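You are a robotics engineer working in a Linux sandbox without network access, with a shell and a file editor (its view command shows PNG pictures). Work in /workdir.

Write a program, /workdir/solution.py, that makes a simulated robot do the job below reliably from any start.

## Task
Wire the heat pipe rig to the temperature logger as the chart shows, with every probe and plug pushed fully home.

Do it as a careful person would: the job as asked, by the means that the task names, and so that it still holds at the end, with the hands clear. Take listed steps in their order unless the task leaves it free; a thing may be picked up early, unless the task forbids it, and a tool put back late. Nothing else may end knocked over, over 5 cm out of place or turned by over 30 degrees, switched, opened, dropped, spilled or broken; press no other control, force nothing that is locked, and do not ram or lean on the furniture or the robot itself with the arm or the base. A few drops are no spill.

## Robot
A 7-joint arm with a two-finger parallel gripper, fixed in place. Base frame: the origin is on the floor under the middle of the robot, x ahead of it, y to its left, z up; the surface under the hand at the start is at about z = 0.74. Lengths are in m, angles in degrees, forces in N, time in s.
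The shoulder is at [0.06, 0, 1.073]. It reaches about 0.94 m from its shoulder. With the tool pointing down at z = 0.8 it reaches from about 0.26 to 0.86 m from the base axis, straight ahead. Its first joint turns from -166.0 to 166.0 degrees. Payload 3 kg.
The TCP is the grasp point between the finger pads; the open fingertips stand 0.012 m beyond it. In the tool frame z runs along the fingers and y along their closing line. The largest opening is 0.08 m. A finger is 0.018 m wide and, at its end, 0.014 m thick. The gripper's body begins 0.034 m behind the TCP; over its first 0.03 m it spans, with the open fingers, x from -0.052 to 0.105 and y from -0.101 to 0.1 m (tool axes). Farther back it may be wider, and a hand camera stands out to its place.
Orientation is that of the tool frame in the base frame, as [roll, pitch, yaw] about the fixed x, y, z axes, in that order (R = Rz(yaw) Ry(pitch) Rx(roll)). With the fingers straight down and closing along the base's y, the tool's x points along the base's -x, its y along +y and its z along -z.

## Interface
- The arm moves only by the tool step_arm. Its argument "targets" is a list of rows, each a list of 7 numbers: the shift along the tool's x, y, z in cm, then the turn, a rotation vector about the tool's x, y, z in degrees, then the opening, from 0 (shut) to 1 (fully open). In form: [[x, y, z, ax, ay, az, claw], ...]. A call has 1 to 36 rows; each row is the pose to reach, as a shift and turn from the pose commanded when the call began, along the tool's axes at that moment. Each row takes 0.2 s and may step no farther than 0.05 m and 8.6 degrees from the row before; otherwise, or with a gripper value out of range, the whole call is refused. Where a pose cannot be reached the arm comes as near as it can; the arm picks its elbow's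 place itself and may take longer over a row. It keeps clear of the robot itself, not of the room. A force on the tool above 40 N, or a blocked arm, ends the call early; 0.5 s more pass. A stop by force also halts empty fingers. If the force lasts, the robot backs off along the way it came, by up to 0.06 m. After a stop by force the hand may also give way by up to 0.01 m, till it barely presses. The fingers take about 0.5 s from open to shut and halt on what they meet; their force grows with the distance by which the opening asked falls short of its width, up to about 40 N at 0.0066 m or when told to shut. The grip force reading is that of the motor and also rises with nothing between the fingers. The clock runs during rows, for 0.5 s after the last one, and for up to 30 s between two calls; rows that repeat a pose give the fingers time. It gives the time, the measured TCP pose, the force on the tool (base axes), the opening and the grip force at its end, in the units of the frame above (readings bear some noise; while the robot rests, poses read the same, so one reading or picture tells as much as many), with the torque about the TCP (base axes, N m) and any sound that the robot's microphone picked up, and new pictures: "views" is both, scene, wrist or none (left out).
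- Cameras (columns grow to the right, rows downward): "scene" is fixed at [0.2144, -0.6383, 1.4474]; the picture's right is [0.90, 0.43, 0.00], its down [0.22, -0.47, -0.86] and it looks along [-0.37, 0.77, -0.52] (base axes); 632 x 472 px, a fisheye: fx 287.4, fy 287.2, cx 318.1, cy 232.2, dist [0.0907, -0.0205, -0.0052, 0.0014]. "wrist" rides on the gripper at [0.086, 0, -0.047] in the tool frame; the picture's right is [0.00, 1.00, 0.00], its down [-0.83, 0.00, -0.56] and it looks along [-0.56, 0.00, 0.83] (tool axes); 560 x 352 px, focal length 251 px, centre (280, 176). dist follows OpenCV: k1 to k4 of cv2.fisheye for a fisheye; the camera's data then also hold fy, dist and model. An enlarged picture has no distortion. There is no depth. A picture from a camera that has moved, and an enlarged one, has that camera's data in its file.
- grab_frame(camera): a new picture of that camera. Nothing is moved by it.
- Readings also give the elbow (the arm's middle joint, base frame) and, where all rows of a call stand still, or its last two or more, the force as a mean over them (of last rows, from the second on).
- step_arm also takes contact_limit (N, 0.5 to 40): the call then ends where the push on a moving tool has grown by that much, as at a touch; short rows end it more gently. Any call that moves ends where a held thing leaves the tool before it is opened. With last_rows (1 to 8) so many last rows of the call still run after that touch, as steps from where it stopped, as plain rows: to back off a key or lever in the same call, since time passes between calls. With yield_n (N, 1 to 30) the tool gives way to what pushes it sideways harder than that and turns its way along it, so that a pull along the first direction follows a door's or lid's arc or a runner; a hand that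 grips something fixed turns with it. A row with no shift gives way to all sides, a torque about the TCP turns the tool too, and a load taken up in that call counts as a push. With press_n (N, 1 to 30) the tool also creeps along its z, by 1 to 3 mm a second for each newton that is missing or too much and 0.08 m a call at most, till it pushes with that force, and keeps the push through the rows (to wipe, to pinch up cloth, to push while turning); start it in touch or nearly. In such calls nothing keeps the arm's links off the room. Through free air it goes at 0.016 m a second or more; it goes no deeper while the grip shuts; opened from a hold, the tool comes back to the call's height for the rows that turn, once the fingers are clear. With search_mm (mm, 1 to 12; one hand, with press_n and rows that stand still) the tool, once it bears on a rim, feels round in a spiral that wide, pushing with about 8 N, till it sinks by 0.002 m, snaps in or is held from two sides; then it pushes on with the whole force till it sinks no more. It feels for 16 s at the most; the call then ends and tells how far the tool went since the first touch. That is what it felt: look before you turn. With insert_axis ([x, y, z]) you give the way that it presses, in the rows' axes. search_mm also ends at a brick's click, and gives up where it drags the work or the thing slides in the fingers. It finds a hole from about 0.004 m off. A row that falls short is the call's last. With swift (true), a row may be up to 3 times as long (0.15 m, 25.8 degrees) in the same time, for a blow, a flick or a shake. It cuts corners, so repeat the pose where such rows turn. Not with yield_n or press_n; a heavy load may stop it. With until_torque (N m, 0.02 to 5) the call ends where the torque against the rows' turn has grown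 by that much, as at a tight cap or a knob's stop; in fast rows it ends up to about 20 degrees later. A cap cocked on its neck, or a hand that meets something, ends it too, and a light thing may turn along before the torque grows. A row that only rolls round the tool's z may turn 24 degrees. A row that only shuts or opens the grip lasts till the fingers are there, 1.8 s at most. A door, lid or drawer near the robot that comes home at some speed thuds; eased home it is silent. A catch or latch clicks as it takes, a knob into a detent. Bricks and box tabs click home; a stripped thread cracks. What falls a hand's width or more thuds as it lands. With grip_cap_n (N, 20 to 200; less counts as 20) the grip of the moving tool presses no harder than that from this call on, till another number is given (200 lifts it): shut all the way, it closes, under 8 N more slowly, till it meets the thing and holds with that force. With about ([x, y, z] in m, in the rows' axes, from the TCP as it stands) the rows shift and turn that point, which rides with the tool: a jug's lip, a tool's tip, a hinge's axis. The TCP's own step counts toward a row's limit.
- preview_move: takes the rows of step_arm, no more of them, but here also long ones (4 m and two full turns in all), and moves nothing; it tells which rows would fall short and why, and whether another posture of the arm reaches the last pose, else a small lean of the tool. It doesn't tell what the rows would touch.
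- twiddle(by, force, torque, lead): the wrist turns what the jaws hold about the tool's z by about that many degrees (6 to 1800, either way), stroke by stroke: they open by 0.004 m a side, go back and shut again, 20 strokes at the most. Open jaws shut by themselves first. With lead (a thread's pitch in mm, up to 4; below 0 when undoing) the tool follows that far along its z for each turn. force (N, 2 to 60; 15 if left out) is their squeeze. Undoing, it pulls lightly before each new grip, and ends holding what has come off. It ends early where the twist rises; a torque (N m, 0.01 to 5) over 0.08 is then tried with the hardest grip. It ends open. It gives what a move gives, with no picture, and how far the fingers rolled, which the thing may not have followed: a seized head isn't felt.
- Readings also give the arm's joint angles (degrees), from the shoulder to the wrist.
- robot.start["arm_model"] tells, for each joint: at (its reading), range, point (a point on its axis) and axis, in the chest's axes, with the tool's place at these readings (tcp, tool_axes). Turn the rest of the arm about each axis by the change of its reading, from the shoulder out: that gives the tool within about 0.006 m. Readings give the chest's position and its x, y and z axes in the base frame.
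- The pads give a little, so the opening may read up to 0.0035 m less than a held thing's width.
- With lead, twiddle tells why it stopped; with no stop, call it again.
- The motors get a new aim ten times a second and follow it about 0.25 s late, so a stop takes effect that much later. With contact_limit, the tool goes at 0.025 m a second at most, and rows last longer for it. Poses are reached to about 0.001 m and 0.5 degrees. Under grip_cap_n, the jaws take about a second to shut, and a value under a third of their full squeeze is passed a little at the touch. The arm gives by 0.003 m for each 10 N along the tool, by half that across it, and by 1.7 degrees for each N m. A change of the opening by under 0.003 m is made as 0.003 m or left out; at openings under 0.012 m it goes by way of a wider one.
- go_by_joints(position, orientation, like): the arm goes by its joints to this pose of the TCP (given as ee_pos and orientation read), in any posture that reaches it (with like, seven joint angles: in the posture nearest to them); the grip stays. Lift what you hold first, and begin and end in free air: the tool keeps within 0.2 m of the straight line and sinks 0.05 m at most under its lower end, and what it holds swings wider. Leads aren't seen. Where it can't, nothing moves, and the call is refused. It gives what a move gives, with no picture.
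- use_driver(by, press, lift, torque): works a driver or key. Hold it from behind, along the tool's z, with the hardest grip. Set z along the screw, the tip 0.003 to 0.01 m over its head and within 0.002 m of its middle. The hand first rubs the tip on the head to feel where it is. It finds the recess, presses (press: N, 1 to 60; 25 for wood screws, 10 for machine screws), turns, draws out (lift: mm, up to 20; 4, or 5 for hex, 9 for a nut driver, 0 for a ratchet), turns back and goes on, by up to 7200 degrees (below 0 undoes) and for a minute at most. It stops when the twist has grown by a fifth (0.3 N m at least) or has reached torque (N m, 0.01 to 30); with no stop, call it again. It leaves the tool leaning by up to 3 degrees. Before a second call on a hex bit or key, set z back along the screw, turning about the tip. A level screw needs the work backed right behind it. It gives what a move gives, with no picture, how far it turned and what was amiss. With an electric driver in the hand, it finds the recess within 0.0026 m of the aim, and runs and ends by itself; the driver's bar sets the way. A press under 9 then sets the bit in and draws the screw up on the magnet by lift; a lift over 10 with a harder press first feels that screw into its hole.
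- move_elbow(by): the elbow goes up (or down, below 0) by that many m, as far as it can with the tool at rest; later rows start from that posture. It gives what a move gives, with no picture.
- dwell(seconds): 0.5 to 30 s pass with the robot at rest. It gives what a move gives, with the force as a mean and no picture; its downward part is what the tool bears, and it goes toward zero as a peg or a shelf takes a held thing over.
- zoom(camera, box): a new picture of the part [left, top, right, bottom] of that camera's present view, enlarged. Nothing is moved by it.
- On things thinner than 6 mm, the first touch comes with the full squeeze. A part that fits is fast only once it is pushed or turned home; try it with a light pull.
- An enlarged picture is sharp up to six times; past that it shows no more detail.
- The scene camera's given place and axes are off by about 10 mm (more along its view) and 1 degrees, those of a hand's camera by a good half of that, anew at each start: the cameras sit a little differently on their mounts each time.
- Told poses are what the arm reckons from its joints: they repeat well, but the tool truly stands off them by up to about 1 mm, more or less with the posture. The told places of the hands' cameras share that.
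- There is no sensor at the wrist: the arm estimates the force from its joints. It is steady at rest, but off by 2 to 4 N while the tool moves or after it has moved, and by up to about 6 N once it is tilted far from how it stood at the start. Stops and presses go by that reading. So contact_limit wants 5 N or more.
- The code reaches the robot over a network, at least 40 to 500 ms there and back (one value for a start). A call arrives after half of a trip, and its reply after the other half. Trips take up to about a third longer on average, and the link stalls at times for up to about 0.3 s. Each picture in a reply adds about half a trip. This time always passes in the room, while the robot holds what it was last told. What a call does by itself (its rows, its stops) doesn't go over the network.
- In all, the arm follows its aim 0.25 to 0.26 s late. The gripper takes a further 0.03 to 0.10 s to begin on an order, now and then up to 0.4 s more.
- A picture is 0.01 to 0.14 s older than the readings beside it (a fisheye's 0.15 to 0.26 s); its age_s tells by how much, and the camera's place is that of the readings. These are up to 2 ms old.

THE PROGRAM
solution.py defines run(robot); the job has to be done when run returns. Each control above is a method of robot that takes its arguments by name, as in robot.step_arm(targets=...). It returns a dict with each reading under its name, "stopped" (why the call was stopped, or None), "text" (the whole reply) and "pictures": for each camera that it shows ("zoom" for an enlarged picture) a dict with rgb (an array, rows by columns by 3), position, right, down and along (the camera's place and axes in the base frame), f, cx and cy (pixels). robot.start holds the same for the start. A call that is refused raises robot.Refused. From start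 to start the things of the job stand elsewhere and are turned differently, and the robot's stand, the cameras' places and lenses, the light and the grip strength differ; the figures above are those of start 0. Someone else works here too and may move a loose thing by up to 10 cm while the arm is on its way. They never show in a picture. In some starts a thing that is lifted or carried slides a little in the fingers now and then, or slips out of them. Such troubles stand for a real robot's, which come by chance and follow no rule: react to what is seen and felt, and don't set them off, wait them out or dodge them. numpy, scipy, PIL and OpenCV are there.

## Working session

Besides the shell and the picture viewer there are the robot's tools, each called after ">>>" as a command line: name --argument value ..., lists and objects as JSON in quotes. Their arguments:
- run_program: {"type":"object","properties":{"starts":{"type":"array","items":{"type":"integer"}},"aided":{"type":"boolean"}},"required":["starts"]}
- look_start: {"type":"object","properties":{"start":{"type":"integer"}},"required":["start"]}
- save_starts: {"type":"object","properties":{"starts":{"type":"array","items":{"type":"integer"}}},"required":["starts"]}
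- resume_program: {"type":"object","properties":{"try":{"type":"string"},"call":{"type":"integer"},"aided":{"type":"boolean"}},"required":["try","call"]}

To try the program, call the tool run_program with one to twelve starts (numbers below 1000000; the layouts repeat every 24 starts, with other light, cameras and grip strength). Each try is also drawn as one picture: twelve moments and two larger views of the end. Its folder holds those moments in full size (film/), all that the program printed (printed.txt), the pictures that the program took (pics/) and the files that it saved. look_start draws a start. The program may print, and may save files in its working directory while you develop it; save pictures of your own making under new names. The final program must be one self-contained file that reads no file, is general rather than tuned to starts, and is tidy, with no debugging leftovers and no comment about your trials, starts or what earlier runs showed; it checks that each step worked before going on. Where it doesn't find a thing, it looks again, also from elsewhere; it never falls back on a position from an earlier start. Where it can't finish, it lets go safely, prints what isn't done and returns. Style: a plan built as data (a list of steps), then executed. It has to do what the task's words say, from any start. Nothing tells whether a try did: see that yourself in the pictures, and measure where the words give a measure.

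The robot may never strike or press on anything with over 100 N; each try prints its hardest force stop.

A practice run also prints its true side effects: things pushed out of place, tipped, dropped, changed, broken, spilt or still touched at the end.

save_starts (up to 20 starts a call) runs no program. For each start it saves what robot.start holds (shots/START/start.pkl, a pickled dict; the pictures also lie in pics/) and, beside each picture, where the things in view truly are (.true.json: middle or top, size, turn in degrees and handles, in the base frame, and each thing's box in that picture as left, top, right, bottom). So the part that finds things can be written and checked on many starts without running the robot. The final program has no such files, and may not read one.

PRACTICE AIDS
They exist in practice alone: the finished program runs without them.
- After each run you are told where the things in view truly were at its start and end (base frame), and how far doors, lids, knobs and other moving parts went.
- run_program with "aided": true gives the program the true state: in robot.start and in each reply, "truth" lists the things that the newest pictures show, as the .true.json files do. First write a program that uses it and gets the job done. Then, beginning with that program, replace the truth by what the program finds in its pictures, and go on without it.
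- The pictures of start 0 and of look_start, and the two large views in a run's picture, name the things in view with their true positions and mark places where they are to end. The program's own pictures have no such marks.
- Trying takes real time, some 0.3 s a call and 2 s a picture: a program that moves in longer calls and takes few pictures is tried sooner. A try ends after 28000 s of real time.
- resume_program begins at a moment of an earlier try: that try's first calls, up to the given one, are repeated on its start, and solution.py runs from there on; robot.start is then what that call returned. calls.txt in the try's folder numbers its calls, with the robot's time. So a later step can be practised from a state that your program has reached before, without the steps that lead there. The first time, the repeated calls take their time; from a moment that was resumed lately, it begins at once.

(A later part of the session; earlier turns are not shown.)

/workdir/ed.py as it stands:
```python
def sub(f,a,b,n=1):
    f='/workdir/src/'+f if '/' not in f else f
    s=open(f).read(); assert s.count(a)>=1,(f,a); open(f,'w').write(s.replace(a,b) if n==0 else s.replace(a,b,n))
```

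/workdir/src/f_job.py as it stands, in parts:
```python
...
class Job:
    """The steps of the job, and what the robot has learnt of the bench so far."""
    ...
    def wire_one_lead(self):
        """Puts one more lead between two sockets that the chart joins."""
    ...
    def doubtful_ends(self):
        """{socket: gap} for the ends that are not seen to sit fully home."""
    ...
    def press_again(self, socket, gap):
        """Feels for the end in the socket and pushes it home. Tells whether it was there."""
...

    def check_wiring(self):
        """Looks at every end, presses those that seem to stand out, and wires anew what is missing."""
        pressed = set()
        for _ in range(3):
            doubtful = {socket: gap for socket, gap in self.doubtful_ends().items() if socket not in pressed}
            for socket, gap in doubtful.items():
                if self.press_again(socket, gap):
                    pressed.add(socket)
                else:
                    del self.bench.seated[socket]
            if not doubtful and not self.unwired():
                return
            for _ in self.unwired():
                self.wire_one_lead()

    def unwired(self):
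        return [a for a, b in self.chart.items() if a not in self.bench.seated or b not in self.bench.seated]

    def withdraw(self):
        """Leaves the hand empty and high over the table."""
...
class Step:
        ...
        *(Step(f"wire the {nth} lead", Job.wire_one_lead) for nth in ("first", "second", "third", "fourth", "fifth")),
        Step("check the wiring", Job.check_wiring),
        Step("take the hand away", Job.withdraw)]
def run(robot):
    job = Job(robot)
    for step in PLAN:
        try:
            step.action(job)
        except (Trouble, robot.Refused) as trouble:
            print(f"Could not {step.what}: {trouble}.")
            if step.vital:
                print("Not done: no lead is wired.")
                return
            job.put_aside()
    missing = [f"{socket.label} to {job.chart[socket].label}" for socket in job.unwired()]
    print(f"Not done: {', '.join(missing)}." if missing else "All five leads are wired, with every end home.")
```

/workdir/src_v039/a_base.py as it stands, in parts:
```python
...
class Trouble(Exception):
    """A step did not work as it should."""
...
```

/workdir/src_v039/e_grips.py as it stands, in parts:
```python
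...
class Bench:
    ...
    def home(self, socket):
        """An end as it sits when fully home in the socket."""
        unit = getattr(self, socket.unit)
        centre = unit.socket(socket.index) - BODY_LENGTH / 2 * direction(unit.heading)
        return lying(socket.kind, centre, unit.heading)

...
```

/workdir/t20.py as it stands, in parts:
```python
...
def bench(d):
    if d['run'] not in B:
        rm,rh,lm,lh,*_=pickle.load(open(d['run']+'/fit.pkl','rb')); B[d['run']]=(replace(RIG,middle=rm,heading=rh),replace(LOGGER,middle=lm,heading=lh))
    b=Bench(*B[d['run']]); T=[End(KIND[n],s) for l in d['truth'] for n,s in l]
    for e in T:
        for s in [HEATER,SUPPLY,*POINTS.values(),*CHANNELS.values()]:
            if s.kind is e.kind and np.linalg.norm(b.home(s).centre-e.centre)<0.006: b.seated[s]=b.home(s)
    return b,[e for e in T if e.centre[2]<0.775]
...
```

```bash
cd /workdir && cp -r src src_v042 && tail -n +120 src/b_units.py && cat src/b_zchart.py src/c_ends.py src/d_trace.py
```

```text
    face = unit.point(along[None], 0, up[:, None])
    light = np.log(grey(sample(view.rgb, view.project(face))) + 10)
    radii = np.hypot(*np.meshgrid(span(0.005, step), span(0.005, step)))
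    inner, rim = radii < 0.0018, (radii > 0.0026) & (radii < 0.004)
    response = cv2.filter2D(light, -1, (rim / rim.sum() - inner / inner.sum()).astype(np.float32))
    response *= view.shows(face, 6)
    rough = blur(np.clip(response, 0, 0.5), 4)
    holes = np.array([[0, -place, 0] for place in unit.holes])

    def on_face(poses):
        rays = placed(poses[:, [0, 1, 3]], holes) + poses[:, None, 2:3] * UP - view.position
        inward = direction(unit.heading)
        points = view.position + rays * ((unit.middle - view.position) @ inward / (rays @ inward))[..., None]
        return np.stack([unit.local(points)[0] - along[0], points[..., 2] - unit.middle[2] - up[0]], -1) / step

    offsets = span(slack, 0.001)
    fit, _ = best_fit(lambda poses: sample(rough, on_face(poses)).sum(1), [*unit.middle, unit.heading],
                      [(offsets, offsets, offsets, span(150 * slack, 0.75))])
    found = {}
    for index, (column, row) in enumerate(np.round(on_face(fit[None])[0]).astype(int) - near):
        window = response[max(row, 0):row + 2 * near + 1, max(column, 0):column + 2 * near + 1]
        if window.shape != (2 * near + 1, 2 * near + 1) or window.max() < 0.15:
            continue
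        weights = np.maximum(window - 0.5 * window.max(), 0)
        j, i = (np.indices(window.shape) * weights).sum((1, 2)) / weights.sum()
        if np.hypot(i - near, j - near) < near / 2:
            found[index] = view.project(unit.point(along[column] + i * step, 0, up[row] + j * step))
    return found


def adjust(units, sightings):
    """Fits the units' places and the camera's mount to the holes seen: (units, mount, error)."""
    def moved(x):
        return [replace(unit, middle=np.array([*(unit.middle[:2] + x[7 + 3 * k:9 + 3 * k]), units[0].middle[2] + x[6]]),
                        heading=unit.heading + np.degrees(x[9 + 3 * k])) for k, unit in enumerate(units)]

    def misses(x):
        holes = [unit.hole_points() for unit in moved(x)]
        return np.concatenate([
            (view.remounted(x[:6]).project(holes[k][index]) - pixel) / view.scale_at(holes[k][index])
            for view, k, found in sightings for index, pixel in found.items()])

    def residuals(x):
        table = units[0].middle[2] + x[6] - SOCKET_HEIGHT
        return np.r_[misses(x) / 0.0003, x[:3] / 0.005, x[3:6] / 0.012, (table - NOMINAL_TABLE) / 0.003]

    x = least_squares(residuals, np.zeros(7 + 3 * len(units)), loss="soft_l1", x_scale=0.001).x
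    return moved(x), x[:6], float(np.sqrt(np.mean(misses(x) ** 2)))


# ---------------------------------------------------------------- the chart

GLYPHS = {"A": "..#.. .###. .#.#. .#.#. ##### #...# #...#", "1": ".##.. #.#.. ..#.. ..#.. ..#.. ..#.. #####",
          "B": "####. #...# #...# ####. #...# #...# ####.", "2": ".###. #...# ....# ...#. ..#.. .#... #####",
          "C": ".###. #...# #.... #.... #.... #...# .###.", "3": ".###. #...# ....# ..##. ....# #...# .###.",
          "D": "####. #...# #...# #...# #...# #...# ####.", "4": "...#. ..##. .#.#. #..#. ##### ...#. ...#."}


def chart_lines(sheet):
    """The ends of the chart's five coloured lines in an upright picture, from the top down; or None."""
    warmth = blur((sheet[..., 0] - sheet[..., 2]) / (sheet[..., 0] + 8), 0.8)
    thin = cv2.morphologyEx(warmth, cv2.MORPH_TOPHAT, np.ones((15, 1), np.uint8))
    _, labels, stats, _ = cv2.connectedComponentsWithStats((thin > 0.15).astype(np.uint8))
    lines = []
    for label in np.flatnonzero(stats[1:, cv2.CC_STAT_WIDTH] > 80) + 1:
        y, x = np.nonzero(labels == label)
        line = np.polyfit(x, y, 1)
        if np.std(y - np.polyval(line, x)) < 3:
            lines.append([(end, np.polyval(line, end)) for end in (x.min(), x.max())])
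    for five in itertools.combinations(sorted(lines, key=lambda line: line[0][1])[:12], 5):
        five = np.array(five, np.float32)
        evenly_spaced = np.abs(np.diff(five, 2, axis=0)).max() < 8
        if evenly_spaced and np.diff(five[:, 0, 1]).min() > 20:
            return five
    return None


def pattern(glyph):
    small = blur(cv2.resize(np.float32(glyph), (15, 21), interpolation=cv2.INTER_AREA), 1.2).ravel()
    return (small - small.mean()) / (np.linalg.norm(small - small.mean()) + 1e-6)


def last_glyph(cell):
    """The mask of the rightmost letter or digit in a grey picture; blank if there is none."""
    ink = cell < (np.median(cell) + np.percentile(cell, 2)) / 2
    _, labels, stats, _ = cv2.connectedComponentsWithStats(ink.astype(np.uint8))
    for label in np.argsort(-stats[1:, cv2.CC_STAT_LEFT]) + 1:
        x, y, width, height, _ = stats[label]
        if 0.4 * len(cell) < height < 0.95 * len(cell) and 0.3 * height < width < 1.5 * height:
            return labels[y:y + height, x:x + width] == label
    return np.zeros((1, 1))


def read_column(cells, symbols):
    """The symbol that each picture ends with, each symbol once; or None if that is not clear."""
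    known = [pattern([[dot == "#" for dot in row] for row in GLYPHS[symbol].split()]) for symbol in symbols]
    likeness = np.array([pattern(last_glyph(cell)) for cell in cells]) @ np.transpose(known)
    rows, picks = linear_sum_assignment(-likeness)
    return [symbols[pick] for pick in picks] if likeness[rows, picks].min() > 0.6 else None


def read_wiring(sheet):
    """{the rig's letter: the logger's channel} from the four rows under the heater's; or None."""
    lines = chart_lines(sheet)
    if lines is None:
        return None
    to_sheet, _ = cv2.findHomography(grid(np.arange(5.0), [0.0, 1.0])[:, [1, 0]], lines.reshape(-1, 2))

    def cell(row, left):        # in units of a line's length and of the lines' spacing
        places = np.meshgrid(left + np.linspace(0.04, 0.57, 180), row + np.linspace(-0.46, 0.32, 58))
        return sample(grey(sheet), cv2.perspectiveTransform(np.stack(places, -1), to_sheet))

    letters = read_column([cell(row, -0.6) for row in range(1, 5)], "ABCD")
    digits = read_column([cell(row, 1.0) for row in range(1, 5)], "1234")
    return dict(zip(letters, digits)) if letters and digits else None


# ---------------------------------------------------------------- probes and plugs

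@dataclass(frozen=True)
class Kind:
    """A kind of end: a box with pins in front and a black boot behind, where the cable leaves."""
    name: str
    width: float
    pin: float
    pin_places: tuple
    body_colour: str
    cable_colour: str


PROBE = Kind("steel probe", 0.016, 0.014, (0.0,), "steel", "yellow")
YELLOW_PLUG = Kind("yellow plug", 0.024, 0.014, (-PIN_SPACING / 2, PIN_SPACING / 2), "yellow", "yellow")
RED_PLUG = Kind("red plug", 0.016, 0.010, (0.0,), "red", "red")
CABLE = Kind("cable", 0.004, 0.0, (), "", "")       # a piece of it, to drag an end by
NUMBER_OF = {PROBE: 4, YELLOW_PLUG: 4, RED_PLUG: 2}

CORNERS = grid([-1, 1], [-1, 1], [-1, 1])
EDGES = np.array([pair for pair in itertools.combinations(range(8), 2)
                  if np.sum(CORNERS[pair[0]] != CORNERS[pair[1]]) == 1])
EDGE_FACES = CORNERS[EDGES].mean(1)


def lying(kind, centre, heading):
    return End(kind, np.r_[centre, heading, 0.0, 0.0])


def body_axes(angles):
    """Ahead, left and up, as columns, for (heading, pitch, roll); pitch lifts the pins."""
    return Rotation.from_euler("ZYX", np.asarray(angles) * [1, -1, 1], degrees=True).as_matrix()


@dataclass(frozen=True, eq=False)
class End:
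    """A probe or plug as seen. Its state is its body's (x, y, z, heading, pitch, roll)."""
    kind: Kind
    state: np.ndarray
    score: float = 0.0

    @property
    def centre(self):
        return self.state[:3]

    @property
    def heading(self):
        return self.state[3]

    @property
    def boot(self):
        return self.points([-BODY_LENGTH / 2 - BOOT_LENGTH, 0, 0])

    @property
    def bed(self):
        """Points of the table that it takes up, with a margin."""
        half_width = self.kind.width / 2 + 0.004
        return self.points(grid(np.linspace(-0.025, 0.03, 12), np.linspace(-half_width, half_width, 7), [0]))

    def points(self, model):
        return self.centre + np.asarray(model) @ body_axes(self.state[3:]).T

    def overlaps(self, other):
        """Whether the two would have their bodies or their boots in one place."""
        boot = [-(BODY_LENGTH + BOOT_LENGTH) / 2, 0, 0]
        core = self.points(grid(span(0.012, 0.004), span(self.kind.width / 2 - 0.003, 0.002), [0]))
        return np.linalg.norm(self.points(boot) - other.points(boot)) < 0.007 or other.covers(core).mean() > 0.2

    def covers(self, points, beyond=0.0, beside=0.0):
        """Which points lie, seen from above, on the body or within these margins of it."""
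        ahead, aside, _ = np.abs((points - self.centre) @ body_axes([self.heading, 0, 0])).T
        return (ahead < BODY_LENGTH / 2 + beyond) & (aside < self.kind.width / 2 + beside)

    def lies_as(self, other, slack=1):
        near = np.linalg.norm((self.centre - other.centre)[:2]) < 0.008 * slack
        return near and self.kind is other.kind and abs(wrap(self.heading - other.heading)) < 15 * slack

    def surroundings(self, margin):
        return self.centre + CORNERS * [margin, margin, BODY_HEIGHT]


class Sight:
    """What a view shows of leads: their colours and their edges."""

    def __init__(self, view, spot, least_colour=0.75):
        self.view = view
        self.least_colour = least_colour    # the share of a body that has to show its colour; glare bleaches it
        self.millimetre = view.scale_at(spot) / 1000
        rgb = blur(view.rgb, max(0.6, 0.25 * self.millimetre))
        bright = rgb.max(-1)
        r, g, b = np.moveaxis(rgb, -1, 0)
        warm = ramp((r - b) / (r + 8), 0.17, 0.4) * ramp(r, 25, 45)
        yellow = warm * ramp((g - b) / np.maximum(r - b, 1), 0.3, 0.55)
        black = ramp(bright / np.percentile(bright[::4, ::4], 70), 0.5, 0.25)
        self.colours = {"yellow": yellow, "red": warm - yellow, "black": black, "steel": 1 - warm}
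        light = np.log(np.maximum(rgb, 0) + 25)
        dx, dy = (cv2.Sobel(light, -1, *order, scale=self.millimetre / 8) for order in ((1, 0), (0, 1)))
        tensor = np.stack([(dx * dx).mean(-1), 2 * (dx * dy).mean(-1), (dy * dy).mean(-1)], -1)
        self.edges = tensor / (tensor[..., :1] + tensor[..., 2:] + 0.09 ** 2)
        self.colourless_edges = self.edges * self.shrunk(self.colours["steel"], 2)[..., None]

    def shrunk(self, image, millimetres):
        return cv2.erode(image, np.ones((int(millimetres * self.millimetre) | 1,) * 2, np.uint8))

    def peaks(self, image, where):
        """The pixels where the image is higher than all around, the highest first."""
        found = where & (image == -self.shrunk(-image, 9))
        return np.argwhere(found)[np.argsort(-image[found]), ::-1]

    def pixels(self, states, model):
        """Where the model's points show, for a body in each of these states."""
        flat = np.reshape(model, (-1, 3)) if np.ndim(model) < 4 else np.reshape(model, (len(states), -1, 3))
        points = states[:, None, :3] + flat @ body_axes(states[:, 3:]).transpose(0, 2, 1)
        return self.view.project(points).reshape((len(states),) + np.shape(model)[-3:-1] + (2,))

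    def share(self, colour, states, model):
        return sample(self.colours[colour], self.pixels(states, model))

    def sharpness(self, edges, states, lines):
        """How clear an edge runs along each of the model's lines."""
        ends = self.pixels(states, lines)
        run = ends[:, :, 1:] - ends[:, :, :1]
        x, y = np.moveaxis(run[:, :, 0] / (np.linalg.norm(run, axis=-1) + 1e-6), -1, 0)
        tensor = sample(edges, ends[:, :, :1] + run * np.linspace(0.05, 0.95, 7)[:, None]).mean(2)
        return tensor[..., 0] * y * y - tensor[..., 1] * x * y + tensor[..., 2] * x * x

    def outline(self, kind, states):
        """The lines of the rounded body's twelve edges as seen, and how many faces show at each."""
        core = np.array([BODY_LENGTH, kind.width, BODY_HEIGHT]) / 2 - ROUNDING
        eye = np.einsum("ni,nij->nj", self.view.position - states[:, :3], body_axes(states[:, 3:]))
        faces_seen = np.sum(eye[:, None] * EDGE_FACES > core + ROUNDING, -1)
        grazing = np.cross(eye[:, None] - EDGE_FACES * core, EDGE_FACES == 0)
        grazing *= np.sign(np.sum(grazing * EDGE_FACES, -1, keepdims=True))
        outward = np.where(faces_seen[..., None] == 1, grazing, EDGE_FACES)
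        outward = outward / (np.linalg.norm(outward, axis=-1, keepdims=True) + 1e-9)
        return (CORNERS * core)[EDGES] + ROUNDING * outward[:, :, None], faces_seen

    def score(self, kind, states):
        """How well an end of this kind in each of these states matches the picture, from 0 to 1."""
        lines, faces_seen = self.outline(kind, states)
        if kind is PROBE:       # its sides mirror the table, so the rim of its top face counts most
            edges, weights = self.colourless_edges, np.where(EDGE_FACES[:, 2] > 0, 1, 0.25) * (faces_seen > 0)
        else:
            edges, weights = self.edges, np.choose(faces_seen, [0, 1, 0.15])
        weights = weights * np.where(EDGE_FACES[:, 0] == 0, 1.5, np.where(EDGE_FACES[:, 2] == 0, 0.4, 1))
        outline = np.sum(self.sharpness(edges, states, lines) * weights, 1) / weights.sum(1)
        front, rear = BODY_LENGTH / 2, -BODY_LENGTH / 2
        pins = self.sharpness(edges, states, [[[front + kind.pin * part, place + side, 0] for part in (0.5, 0.87)]
                                              for place in kind.pin_places for side in (-0.0012, 0.0012)])
        boot = self.share("black", states, grid(rear - np.array([0.003, 0.005, 0.007]), span(0.0015, 0.0015), [0.001]))
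        cable = self.share(kind.cable_colour, states,
                           grid(rear - BOOT_LENGTH - np.array([0.003, 0.006]), span(0.001, 0.001), [0]))
        body = self.share(kind.body_colour, states,
                          grid(span(0.012, 0.004), np.linspace(-0.4, 0.4, 4) * kind.width, [0.003]))
        shape = 0.45 * outline + 0.15 * pins.mean(1) + 0.25 * boot.mean(1) + 0.15 * cable.max(1)
        return shape * ramp(body.mean(1), 0, self.least_colour)

    def shows_cable_on(self, end):
        """Whether a cable lies on the end's top: by its colour, or by its two rims where both are yellow."""
        top = grid(span(0.01, 0.001), span(end.kind.width / 2 - 0.004, 0.001), [BODY_HEIGHT / 2])
        pixels = self.view.project(end.points(top))
        rgb = sample(blur(self.view.rgb, 0.4 * self.millimetre), pixels)
        foreign = vividness(rgb) * (sample(self.colours[end.kind.body_colour], pixels) < 0.3)
        if foreign.mean() > 0.04 or end.kind is not YELLOW_PLUG:
            return foreign.mean() > 0.04
        headings = np.arange(0, 180, 15.0)[:, None]
        lines = top[:, None, None] + direction(headings) * np.array([[-0.005], [0.005]])
        on_top = np.all(np.abs(lines[..., :2]) < [0.0121, 0.0071], (-1, -2))
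        edges = self.edges * self.shrunk(self.colours["yellow"], 3)[..., None]
        rim, *other_rims = (self.sharpness(edges, end.state[None], (lines + apart * direction(headings + 90))[on_top])
                            for apart in (0, -0.005, -0.004, 0.004, 0.005))
        return np.minimum(rim, np.max(other_rims, 0)).max() > 0.45

    def fit(self, kind, state, *stages):
        """The best match near a state; a stage maps indices of the state to the offsets to try."""
        stages = [[stage.get(i, [0.0]) for i in range(6)] for stage in stages]
        return End(kind, *best_fit(lambda states: self.score(kind, states), state, stages))

    def refit(self, end):
        """The end, found anew near its place; it may lie aslant on something."""
        fits = []
        for rise in (0.0, 0.003, 0.008, 0.016):
            centre = end.centre + rise * UP
            if rise > 0.004:
                centre = end.centre + (self.view.position - end.centre) * rise / (self.view.position - end.centre)[2]
            fit = self.fit(end.kind, [*centre, *end.state[3:]],
                           {0: span(0.007, 0.001), 1: span(0.007, 0.001), 3: span(6, 3)},
                           {0: span(0.001, 0.0005), 1: span(0.001, 0.0005), 3: span(3, 1), 4: span(15 * (rise > 0), 5)})
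            fits.append((fit.score - 0.03 * (rise > 0) - 3 * rise, fit))
        return max(fits, key=lambda fit: fit[0])[1]

    def matches(self, height, allowed):
        """What may be ends on allowed places, with their axes at that height; the likeliest first."""
        by_cable = -self.shrunk(-blur(vividness(self.view.rgb), self.millimetre), 28) > 0.6
        dark = -blur(np.log(np.maximum(self.view.rgb.max(-1), 0) + 15), 1.5 * self.millimetre)
        speck = dark + self.shrunk(-self.shrunk(dark, 14), 14)
        boots = self.peaks(speck, (speck > 0.25) & (self.colours["black"] > 0.3) & by_cable)
        seeds = [(kind, boots, (BODY_LENGTH + BOOT_LENGTH) / 2) for kind in (PROBE, YELLOW_PLUG, RED_PLUG)]
        for kind in (YELLOW_PLUG, RED_PLUG):
            patch = blur(self.colours[kind.body_colour], 5 * self.millimetre)
            seeds.append((kind, self.peaks(patch, patch > 0.7), 0.0))
        found, tries = [], grid(span(0.0015, 0.0015), span(0.0015, 0.0015), [0], np.arange(0, 360, 5.0), [0], [0])
        for kind, pixels, offset in seeds:
            spots = self.view.on_level(pixels, height)
            for spot in spots[allowed(spots)][:40]:
                states = tries + np.pad(spot + offset * direction(tries[:, 3]), ((0, 0), (0, 3)))
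                scores = self.score(kind, states)
                if scores.max() > 0.25:
                    found.append(self.fit(kind, states[np.argmax(scores)],
                                          {0: span(0.004, 0.001), 1: span(0.004, 0.001), 3: span(12, 3)},
                                          {0: span(0.001, 0.0005), 1: span(0.001, 0.0005), 3: span(3, 1)}))
        found = [end for end in found if allowed(end.centre)]
        return sorted(found, key=lambda end: -end.score - 0.1 * (end.kind is not PROBE))


# ---------------------------------------------------------------- following cables

def cable_map(sight, ends):
    """How likely a yellow cable runs at each pixel, in view or hidden under something."""
    hidden = sight.colours["red"].copy()
    for end in ends:
        box = CORNERS * [BODY_LENGTH / 2 + 0.006, end.kind.width / 2 + 0.001, BODY_HEIGHT / 2] - [0.004, 0, 0]
        cv2.fillConvexPoly(hidden, cv2.convexHull(sight.view.project(end.points(box)).astype(np.int32)), 1)
    return blur(np.maximum(sight.colours["yellow"], 0.7 * hidden), 0.7 * sight.millimetre)


def follow_cable(view, cables, level, start, targets):
    """For each target, the cost of the smoothest cable of a lead's length that leads to it."""
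    step, turns = 0.004, span(18, 3)

    def outlet(end):
        """Where its cable seems to begin on the table, and how much of the cable that leaves out."""
        seen = view.on_level(view.project(end.boot), level)
        return seen, (end.boot - seen) @ direction(end.heading) + 0.25 * (end.boot[2] - level)

    origin, length = outlet(start)
    offsets = grid(span(0.002, 0.001), span(15, 3))
    places = origin + offsets[:, :1] * direction(start.heading + 90)
    headings, costs = start.heading + 180 + offsets[:, 1], np.zeros(len(offsets))
    tolerance = 0.005 + 0.3 * (start.boot[2] - level)
    outlets, best = [outlet(target) for target in targets], np.full(len(targets), NO_CABLE)
    while length < CABLE_LENGTH + 0.08:
        length += step
        headings = (headings[:, None] + turns).ravel()
        places = np.repeat(places, len(turns), 0) + step * direction(headings)
        costs = (costs[:, None] + (turns / 9) ** 2).ravel() + 2.5 * ramp(sample(cables, view.project(places)), 0.8, 0.1)
        order = np.argsort(costs)
        cells = np.round(np.c_[places[order, :2] / 0.0015, headings[order] / 6]) @ [1e7, 1e3, 1]
        keep = order[np.sort(np.unique(cells, return_index=True)[1])][:1500]
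        places, headings, costs = places[keep], headings[keep], costs[keep]
        for k, (target, (goal, extra)) in enumerate(zip(targets, outlets)):
            ahead, aside = (goal - places) @ direction(target.heading), (goal - places) @ direction(target.heading + 90)
            misfit = np.minimum(((length + ahead + extra - CABLE_LENGTH) / tolerance) ** 2, 25)
            total = costs + misfit + (aside / 0.003) ** 2 + (wrap(headings - target.heading) / 20) ** 2
            best[k] = np.min(total[np.abs(ahead) < step], initial=best[k])
    return best


def cable_pieces(sight, end, level, length):
    """Pieces of the end's cable, from its boot on, as far as it is seen to run."""
    colour = blur(sight.colours[end.kind.cable_colour], sight.millimetre)
    place, heading, pieces = sight.view.on_level(sight.view.project(end.boot), level), end.heading + 180, []
    for _ in range(int(length / 0.005)):
        headings = heading + span(27, 3)
        ahead = place + direction(headings)[:, None] * np.array([[0.004], [0.008], [0.012]])
        shares = sample(colour, sight.view.project(ahead)).mean(1) - np.abs(headings - heading) / 150
        if shares.max() < 0.2:
            break
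        heading = headings[np.argmax(shares)]
        place = place + 0.005 * direction(heading)
        pieces.append(lying(CABLE, place, heading + 180))
    return pieces


def pair_up(costs):
    """For each row, its column in the cheapest one-to-one pairing, and the cost of doing otherwise."""
    def pairing(table):
        rows, columns = linear_sum_assignment(table)
        return columns, table[rows, columns].sum()

    columns, total = pairing(costs)
    margins = []
    for row, column in enumerate(columns):
        barred = costs.copy()
        barred[row, column] = 1e6
        margins.append(pairing(barred)[1] - total)
    return columns, np.array(margins)
```

View /workdir/runs/042_start23/film.png

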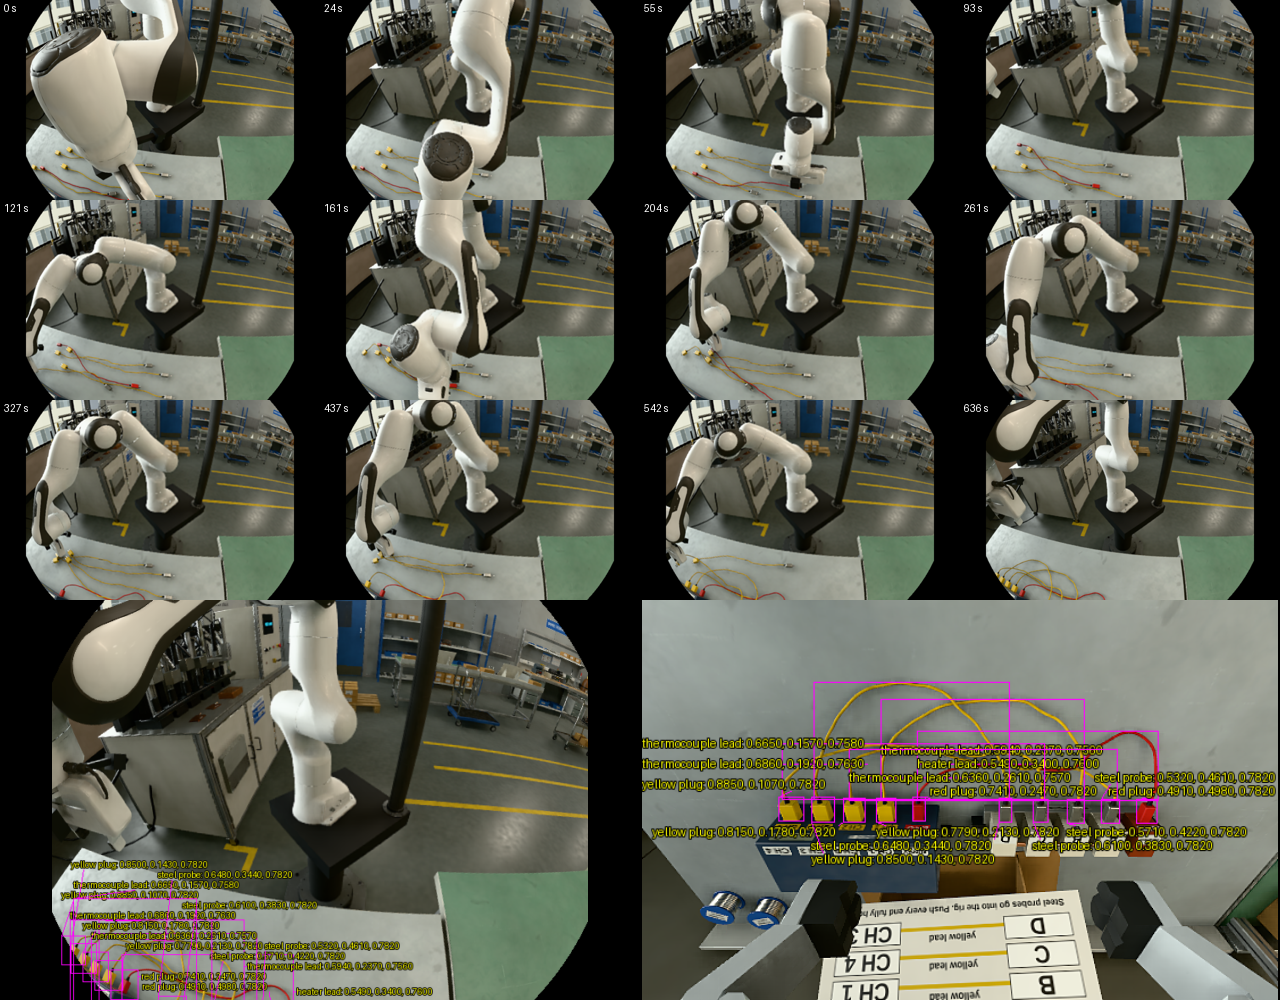

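```bash
cd /workdir && python3 - <<'EOF'
from ed import sub
s=open('src/f_job.py').read()
a=s.index('    def check_wiring(self):'); b=s.index('    def unwired(self):')
s=s[:a]+'''    def check_wiring(self):
        """Looks at every end, presses those that seem to stand out, and wires anew what is missing."""
        pressed, doubtful = set(), self.doubtful_ends()
        for _ in range(3):
            unpressed = [socket for socket in doubtful if socket not in pressed]
            if not unpressed and not self.unwired():
                break
            for socket in unpressed:
                if self.press_again(socket, doubtful[socket]):
                    pressed.add(socket)
                else:
                    del self.bench.seated[socket]
            for _ in self.unwired():
                self.wire_one_lead()
            doubtful = self.doubtful_ends()
        if doubtful:
            raise Trouble(f"not seen to be fully home: {', '.join(socket.label for socket in doubtful)}")

'''+s[b:]
s=s.replace('Step("check the wiring", Job.check_wiring)','Step("confirm that every end is home", Job.check_wiring)')
s=s.replace('"All five leads are wired, with every end home."','"All five leads are wired."')
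s=s.replace("        except (Trouble, robot.Refused) as trouble:\n","        except Exception as trouble:        # whatever went wrong, the hand has to end empty and clear\n")
open('src/f_job.py','w').write(s)
sub('b_units.py','''        return np.concatenate([
            (view''','''        return np.ravel([
            (view''')
EOF
cat > final.sh <<'EOF'
#!/bin/sh
cd /workdir; cat src/a_base.py src/b_units.py src/b_zchart.py src/c_ends.py src/d_trace.py src/e_grips.py src/f_job.py | grep -v "# DEBUG" > solution.py
python -m py_compile solution.py && wc -l solution.py && md5sum solution.py
EOF
chmod +x final.sh; ./final.sh; awk 'length>120' solution.py | head; python3 -m pyflakes solution.py 2>&1 | head
python3 - <<'EOF'
import re,ast
s=open('/workdir/solution.py').read(); t=ast.parse(s)
names=set()
for n in ast.walk(t):
    if isinstance(n,(ast.FunctionDef,ast.ClassDef)): names.add(n.name)
    if isinstance(n,ast.Name) and isinstance(n.ctx,ast.Store): names.add(n.id)
    if isinstance(n,ast.Attribute) and isinstance(n.ctx,ast.Store): names.add(n.attr)
    if isinstance(n,ast.alias): names.add(n.asname or n.name)
    if isinstance(n,ast.arg): names.add(n.arg)
print([n for n in names if len(re.findall(r'\b'+n+r'\b',s))<2])
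EOF
grep -n "print(" solution.py | cut -c1-150; cat build.sh; ls src; ./build.sh
```

```text
1740 solution.py
50e133edde442374a790f06b060e9b00  solution.py
python3.13: No module named pyflakes
[]
986:    def camera_print(self, goal):
1156:        return self.neighbour_at(end, np.vstack([hold.finger_prints(goal), hold.camera_print(goal)]), margin)
1197:            taken = np.vstack([laid.bed, prints, straight.camera_print(regrip), hold.camera_print(goal)])
1316:                print("The chart reads:", ", ".join(f"{a.label} to {b.label}" for a, b in self.chart.items()))
1560:            print(f"Trying again: {trouble}.")
1734:            print(f"Could not {step.what}: {trouble}.")
1736:                print("Not done: no lead is wired.")
1740:    print(f"Not done: {', '.join(missing)}." if missing else "All five leads are wired.")
#!/bin/sh
cd /workdir; cat src/[a-y]_*.py $@ src/dev_rec.py > solution.py; python -m py_compile solution.py && wc -l solution.py
a_base.py
b_units.py
b_zchart.py
c_ends.py
d_trace.py
dev_rec.py
e_grips.py
f_job.py
1775 solution.py
```

>>> run_program --starts '[58,84,63,66,67,69]'

```text
start 58: the program ran to its end; ended at 1750 s after 944 calls; force stops 2, the hardest at 61 N; side effects: none; picture: runs/043_start58/film.png
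truly, at the start (base frame, m): heater lead middle [0.545, 0.418, 0.743]; red plug middle [0.726, 0.232, 0.748], turned -136.0 degrees; thermocouple lead middle [0.479, 0.302, 0.743]; steel probe middle [0.267, 0.45, 0.748], turned 50.0 degrees; yellow plug middle [0.694, 0.156, 0.748], turned -130.0 degrees; thermocouple lead middle [0.43, 0.224, 0.743]; steel probe middle [0.24, 0.405, 0.748], turned 47.0 degrees; yellow plug middle [0.624, 0.047, 0.748], turned -132.0 degrees; thermocouple lead middle [0.546, 0.21, 0.744]; steel probe middle [0.395, 0.419, 0.748], turned 43.0 degrees; yellow plug middle [0.724, 0.03, 0.748], turned -136.0 degrees; thermocouple lead middle [0.477, 0.159, 0.743]; steel probe middle [0.284, 0.336, 0.748], turned 48.0 degrees; yellow plug middle [0.672, -0.017, 0.748], turned -132.0 degrees
truly, at the end (base frame, m): heater lead middle [0.51, 0.342, 0.755]; red plug middle [0.456, 0.534, 0.782], turned -45.0 degrees; red plug middle [0.707, 0.283, 0.782], turned -46.0 degrees; thermocouple lead middle [0.579, 0.297, 0.76]; steel probe middle [0.496, 0.496, 0.782], turned -45.0 degrees; yellow plug middle [0.779, 0.213, 0.782], turned -45.0 degrees; thermocouple lead middle [0.65, 0.216, 0.763]; steel probe middle [0.574, 0.418, 0.782], turned -45.0 degrees; yellow plug middle [0.85, 0.143, 0.782], turned -45.0 degrees; thermocouple lead middle [0.579, 0.264, 0.756]; steel probe middle [0.535, 0.457, 0.782], turned -45.0 degrees; yellow plug middle [0.744, 0.249, 0.782], turned -45.0 degrees; thermocouple lead middle [0.49, 0.198, 0.751]; steel probe middle [0.613, 0.38, 0.782], turned -45.0 degrees; yellow plug middle [0.57, 0.122, 0.754], turned -20.0 degrees
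 go home in CH 4.
CH 4; -> -1.1 17 S D; Trying again: the yellow plug stood on its narrow side.
covered Trying again: the yellow plug lies out of the hand's reach.
covered Trying again: the yellow plug lies out of the hand's reach.
Trying again: the yellow plug lies out of the hand's reach.
Trying again: the yellow plug stood on its narrow side.
Trying again: there is no free place for the yellow plug.
Trying again: the fingers hold 0 mm instead of 30 mm.
Trying again: the yellow plug lies out of the hand's reach.
Trying again: the yellow plug stood on its narrow side.
moved y ; Trying again: the yellow plug stood on its narrow side.
Trying again: the yellow plug stood on its narrow side.
singles 0 [('y', 0.57)]; Trying again: the yellow plug is not where it was seen.
singles 0 [('y', 0.58)]; Trying again: the yellow plug lies out of the hand's reach.
singles 0 [('y', 0.58)]; covered Trying again: the yellow plug lies out of the hand's reach.
covered Trying again: the yellow plug lies out of the hand's reach.
singles 0 [('y', 0.58)]; moved y ; Could not wire the fifth lead: none of the loose leads could be wired.

Trying again: the yellow plug stood on its narrow side.
Trying again: the yellow plug stood on its narrow side.
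Trying again: the yellow plug stood on its narrow side.
drag yellow plug [0.371 0.205] [0.315 0.197] [0.199 0.229] 0 0.0027
singles 0 [('y', 0.55)]; moved y ; singles 0 [('y', 0.58)]; CH 3; -> -1.1 26  -> -1.1 28  -> -1.6 27  -> -0.6 31  -> -2.1 25  -> -0.3 32  -> -1.1 26  caught True -> -11.1 0  Trying again: the yellow plug did not go home in CH 3.
CH 3; -> -8.0 9  caught False Trying again: the yellow plug did not go home in CH 3.
Trying again: the fingers hold 19 mm instead of 30 mm.
drag yellow plug [0.243 0.154] [0.204 0.2  ] [0.114 0.2  ] 0 0.0027
moved y ; singles 0 [('y', 0.58)]; CH 3; -> -1.8 24  -> -1.8 28  -> -2.2 29  -> -1.4 31  -> -2.5 21  -> -1.1 33  -> -1.8 27  caught True -> -8.8 0  Trying again: the yellow plug did not go home in CH 3.
drag yellow plug [0.231 0.047] [0.189 0.135] [0.22  0.251] 0 0.0034
Trying again: the yellow plug stood on its narrow side.
drag yellow plug [0.277 0.193] [0.216 0.248] [0.126 0.249] 0 0.003
moved y ; CH 3; -> -1.1 25  -> -2.2 25  -> -4.0 24  -> -7.0 -2  caught False Trying again: the yellow plug did not go home in CH 3.
Trying again: the yellow plug stood on its narrow side.
moved y ; Could not confirm that every end is home: none of the loose leads could be wired.
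Not done: D to CH 3.

start 84: the program ran to its end; ended at 658 s after 370 calls; force stops 1, the hardest at 46 N; side effects: none; picture: runs/043_start84/film.png
truly, at the start (base frame, m): heater lead middle [0.62, -0.204, 0.744]; red plug middle [0.597, 0.054, 0.748], turned 1.0 degrees; red plug middle [0.633, -0.462, 0.748], turned -177.0 degrees; thermocouple lead middle [0.59, -0.16, 0.743]; steel probe middle [0.647, 0.096, 0.748], turned -8.0 degrees; yellow plug middle [0.533, -0.415, 0.748], turned 169.0 degrees; thermocouple lead middle [0.583, -0.355, 0.744]; steel probe middle [0.557, -0.097, 0.748], turned -1.0 degrees; yellow plug middle [0.597, -0.614, 0.748], turned -177.0 degrees; thermocouple lead middle [0.5, -0.265, 0.743]; steel probe middle [0.532, -0.005, 0.748], turned -7.0 degrees; yellow plug middle [0.467, -0.525, 0.748], turned 173.0 degrees; thermocouple lead middle [0.393, -0.295, 0.743]; steel probe middle [0.4, -0.033, 0.748], turned -2.0 degrees; yellow plug middle [0.386, -0.557, 0.748], turned 178.0 degrees
truly, at the end (base frame, m): heater lead middle [0.55, -0.171, 0.76]; red plug middle [0.65, 0.005, 0.782], turned -90.0 degrees; red plug middle [0.65, -0.35, 0.782], turned -90.0 degrees; thermocouple lead middle [0.538, -0.25, 0.756]; steel probe middle [0.652, -0.105, 0.782], turned -90.0 degrees; yellow plug middle [0.652, -0.4, 0.782], turned -89.0 degrees; thermocouple lead middle [0.573, -0.257, 0.757]; steel probe middle [0.652, -0.05, 0.782], turned -91.0 degrees; yellow plug middle [0.652, -0.45, 0.782], turned -90.0 degrees; thermocouple lead middle [0.564, -0.351, 0.766]; steel probe middle [0.652, -0.16, 0.782], turned -90.0 degrees; yellow plug middle [0.652, -0.55, 0.782], turned -90.0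 degrees; thermocouple lead middle [0.531, -0.359, 0.759]; steel probe middle [0.652, -0.215, 0.782], turned -90.0 degrees; yellow plug middle [0.652, -0.5, 0.782], turned -90.0 degrees
The chart reads: HEATER to SUPPLY, A to CH 2, B to CH 1, C to CH 4, D to CH 3
moved r ; moved y ; moved r ; moved s ; A; CH 2; B; -> -0.5 17 S CH 1; -> 6.3 20  -> 4.7 23 S HEATER; SUPPLY; moved s ; C; CH 4; D; CH 3; -> 0.5 17 S 
All five leads are wired.

start 63: the program ran to its end; ended at 864 s after 433 calls; force stops 0; side effects: none; picture: runs/043_start63/film.png
truly, at the start (base frame, m): heater lead middle [0.543, 0.218, 0.743]; red plug middle [0.385, 0.425, 0.748], turned 36.0 degrees; red plug middle [0.695, 0.009, 0.748], turned -151.0 degrees; thermocouple lead middle [0.658, 0.226, 0.743]; steel probe middle [0.476, 0.414, 0.748], turned 44.0 degrees; yellow plug middle [0.841, 0.038, 0.748], turned -136.0 degrees; thermocouple lead middle [0.453, 0.282, 0.743]; steel probe middle [0.282, 0.48, 0.748], turned 41.0 degrees; yellow plug middle [0.624, 0.084, 0.748], turned -139.0 degrees; thermocouple lead middle [0.384, 0.192, 0.744]; steel probe middle [0.197, 0.375, 0.748], turned 47.0 degrees; yellow plug middle [0.592, 0.04, 0.748], turned -113.0 degrees; thermocouple lead middle [0.488, 0.129, 0.743]; steel probe middle [0.351, 0.35, 0.748], turned 19.0 degrees; yellow plug middle [0.665, -0.062, 0.748], turned -131.0 degrees; wiring chart middle [0.84, 0.419, 0.918], turned -40.0 degrees
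truly, at the end (base frame, m): heater lead middle [0.482, 0.299, 0.756]; red plug middle [0.421, 0.498, 0.782], turned -44.0 degrees; red plug middle [0.672, 0.247, 0.782], turned -45.0 degrees; thermocouple lead middle [0.545, 0.264, 0.757]; steel probe middle [0.461, 0.461, 0.782], turned -45.0 degrees; yellow plug middle [0.743, 0.178, 0.782], turned -46.0 degrees; thermocouple lead middle [0.518, 0.251, 0.757]; steel probe middle [0.5, 0.422, 0.782], turned -45.0 degrees; yellow plug middle [0.708, 0.214, 0.782], turned -45.0 degrees; thermocouple lead middle [0.581, 0.179, 0.758]; steel probe middle [0.578, 0.344, 0.782], turned -45.0 degrees; yellow plug middle [0.779, 0.143, 0.782], turned -45.0 degrees; thermocouple lead middle [0.617, 0.186, 0.763]; steel probe middle [0.539, 0.383, 0.782], turned -45.0 degrees; yellow plug middle [0.815, 0.107, 0.782], turned -45.0 degrees
The chart reads: HEATER to SUPPLY, A to CH 2, B to CH 1, C to CH 4, D to CH 3
moved y ; moved s ; A; neighbour Trying again: there is no free place for the red plug.
covered drag yellow plug [0.209 0.161] [0.058 0.143] [-0.081  0.223] 0 0.0022
CH 2; moved s ; B; covered drag yellow plug [0.157 0.076] [0.041 0.135] [-0.001  0.29 ] 0 0.0026
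CH 1; -> -1.7 18 S moved r ; HEATER; moved r ; SUPPLY; C; CH 4; -> -1.6 17 S D; moved y ; CH 3; 
All five leads are wired.

start 66: the program ran to its end; ended at 582 s after 380 calls; force stops 0; side effects: none; picture: runs/043_start66/film.png
truly, at the start (base frame, m): heater lead middle [0.592, 0.305, 0.743]; red plug middle [0.404, 0.484, 0.748], turned 46.0 degrees; red plug middle [0.78, 0.126, 0.748], turned -134.0 degrees; thermocouple lead middle [0.603, 0.365, 0.743]; steel probe middle [0.422, 0.555, 0.748], turned 44.0 degrees; yellow plug middle [0.784, 0.175, 0.748], turned -136.0 degrees; thermocouple lead middle [0.473, 0.303, 0.743]; steel probe middle [0.305, 0.504, 0.748], turned 40.0 degrees; yellow plug middle [0.641, 0.102, 0.748], turned -140.0 degrees; thermocouple lead middle [0.576, 0.226, 0.743]; steel probe middle [0.41, 0.427, 0.748], turned 32.0 degrees; yellow plug middle [0.761, 0.04, 0.748], turned -135.0 degrees; thermocouple lead middle [0.577, 0.101, 0.743]; steel probe middle [0.362, 0.25, 0.748], turned 55.0 degrees; yellow plug middle [0.792, -0.048, 0.748], turned -125.0 degrees
truly, at the end (base frame, m): heater lead middle [0.51, 0.336, 0.76]; red plug middle [0.456, 0.534, 0.782], turned -45.0 degrees; red plug middle [0.707, 0.283, 0.782], turned -45.0 degrees; thermocouple lead middle [0.648, 0.222, 0.765]; steel probe middle [0.574, 0.418, 0.782], turned -45.0 degrees; yellow plug middle [0.85, 0.143, 0.782], turned -45.0 degrees; thermocouple lead middle [0.56, 0.271, 0.755]; steel probe middle [0.535, 0.457, 0.782], turned -45.0 degrees; yellow plug middle [0.744, 0.249, 0.782], turned -45.0 degrees; thermocouple lead middle [0.581, 0.298, 0.757]; steel probe middle [0.496, 0.496, 0.782],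 turned -45.0 degrees; yellow plug middle [0.779, 0.214, 0.782], turned -45.0 degrees; thermocouple lead middle [0.629, 0.192, 0.758]; steel probe middle [0.613, 0.38, 0.782], turned -45.0 degrees; yellow plug middle [0.815, 0.178, 0.782], turned -45.0 degrees
The chart reads: HEATER to SUPPLY, A to CH 2, B to CH 1, C to CH 4, D to CH 3
moved r ; moved r ; moved y ; moved s ; A; CH 2; B; CH 1; -> 0.6 23 S HEATER; SUPPLY; -> -0.2 27  -> -0.3 30  -> -0.6 26  -> -0.1 31  -> -1.3 25  -> 0.1 33  -> -0.1 28  caught True -> -2.9 18 S C; CH 4; D; CH 3; SUPPLY:3.2/0.77 
-> -0.6 22  -> -0.8 34  -> -0.9 34  -> -0.5 33  -> -1.1 31  -> -0.6 34  -> -1.5 30  
All five leads are wired.

start 67: the program ran to its end; ended at 484 s after 309 calls; force stops 0; side effects: none; picture: runs/043_start67/film.png
truly, at the start (base frame, m): heater lead middle [0.613, 0.308, 0.743]; red plug middle [0.409, 0.47, 0.748], turned 52.0 degrees; red plug middle [0.817, 0.147, 0.748], turned -128.0 degrees; thermocouple lead middle [0.466, 0.318, 0.743]; steel probe middle [0.266, 0.488, 0.748], turned 50.0 degrees; yellow plug middle [0.665, 0.148, 0.748], turned -130.0 degrees; thermocouple lead middle [0.655, 0.204, 0.743]; steel probe middle [0.472, 0.392, 0.748], turned 44.0 degrees; yellow plug middle [0.838, 0.016, 0.748], turned -136.0 degrees; thermocouple lead middle [0.415, 0.231, 0.743]; steel probe middle [0.221, 0.407, 0.748], turned 50.0 degrees; yellow plug middle [0.592, 0.039, 0.748], turned -140.0 degrees; thermocouple lead middle [0.543, 0.126, 0.744]; steel probe middle [0.328, 0.275, 0.748], turned 48.0 degrees; yellow plug middle [0.763, -0.017, 0.748], turned -125.0 degrees
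truly, at the end (base frame, m): heater lead middle [0.511, 0.338, 0.757]; red plug middle [0.456, 0.534, 0.782], turned -45.0 degrees; red plug middle [0.707, 0.283, 0.782], turned -45.0 degrees; thermocouple lead middle [0.556, 0.274, 0.756]; steel probe middle [0.535, 0.457, 0.782], turned -45.0 degrees; yellow plug middle [0.744, 0.249, 0.782], turned -45.0 degrees; thermocouple lead middle [0.582, 0.3, 0.756]; steel probe middle [0.496, 0.496, 0.782], turned -45.0 degrees; yellow plug middle [0.779, 0.213, 0.782], turned -45.0 degrees; thermocouple lead middle [0.631, 0.193, 0.758]; steel probe middle [0.613, 0.38, 0.782], turned -45.0 degrees; yellow plug middle [0.815, 0.178, 0.782], turned -45.0 degrees; thermocouple lead middle [0.648, 0.216, 0.763]; steel probe middle [0.574, 0.418, 0.782], turned -45.0 degrees; yellow plug middle [0.85, 0.143, 0.782], turned -45.0 degrees
The chart reads: HEATER to SUPPLY, A to CH 2, B to CH 1, C to CH 4, D to CH 3
moved r ; moved r ; HEATER; -> -1.3 20 S SUPPLY; A; -> -1.3 16 S CH 2; -> -2.0 15 S B; CH 1; C; CH 4; D; CH 3; -> -3.1 15 S 
All five leads are wired.

start 69: the program ran to its end; ended at 569 s after 359 calls; force stops 0; side effects: none; picture: runs/043_start69/film.png
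truly, at the start (base frame, m): heater lead middle [0.61, 0.192, 0.744]; red plug middle [0.494, 0.408, 0.748], turned 17.0 degrees; red plug middle [0.79, 0.014, 0.748], turned -138.0 degrees; thermocouple lead middle [0.573, 0.277, 0.743]; steel probe middle [0.393, 0.458, 0.748], turned 37.0 degrees; yellow plug middle [0.754, 0.094, 0.748], turned -143.0 degrees; thermocouple lead middle [0.712, 0.232, 0.743]; steel probe middle [0.534, 0.424, 0.748], turned 43.0 degrees; yellow plug middle [0.891, 0.041, 0.748], turned -137.0 degrees; thermocouple lead middle [0.545, 0.18, 0.743]; steel probe middle [0.355, 0.36, 0.748], turned 47.0 degrees; yellow plug middle [0.736, 0.001, 0.748], turned -133.0 degrees; thermocouple lead middle [0.526, 0.09, 0.743]; steel probe middle [0.333, 0.267, 0.748], turned 47.0 degrees; yellow plug middle [0.719, -0.087, 0.748], turned -133.0 degrees
truly, at the end (base frame, m): heater lead middle [0.546, 0.304, 0.757]; red plug middle [0.491, 0.498, 0.782], turned -45.0 degrees; red plug middle [0.742, 0.248, 0.782], turned -45.0 degrees; thermocouple lead middle [0.617, 0.265, 0.757]; steel probe middle [0.532, 0.461, 0.782], turned -45.0 degrees; yellow plug middle [0.814, 0.178, 0.782], turned -45.0 degrees; thermocouple lead middle [0.594, 0.235, 0.756]; steel probe middle [0.57, 0.422, 0.782], turned -45.0 degrees; yellow plug middle [0.779, 0.214, 0.782], turned -45.0 degrees; thermocouple lead middle [0.684, 0.182, 0.764]; steel probe middle [0.609, 0.383, 0.782], turned -45.0 degrees; yellow plug middle [0.885, 0.108, 0.782], turned -45.0 degrees; thermocouple lead middle [0.664, 0.157, 0.758]; steel probe middle [0.648, 0.345, 0.782], turned -45.0 degrees; yellow plug middle [0.85, 0.143, 0.782], turned -45.0 degrees
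The chart reads: HEATER to SUPPLY, A to CH 2, B to CH 1, C to CH 4, D to CH 3
moved r ; moved y ; moved s ; A; moved y ; CH 2; -> 0.0 17 S HEATER; SUPPLY; -> -1.8 18 S B; moved y ; CH 1; -> -0.2 18 S C; CH 4; -> -0.7 19 S D; CH 3; -> 0.4 18 S 
All five leads are wired.
```

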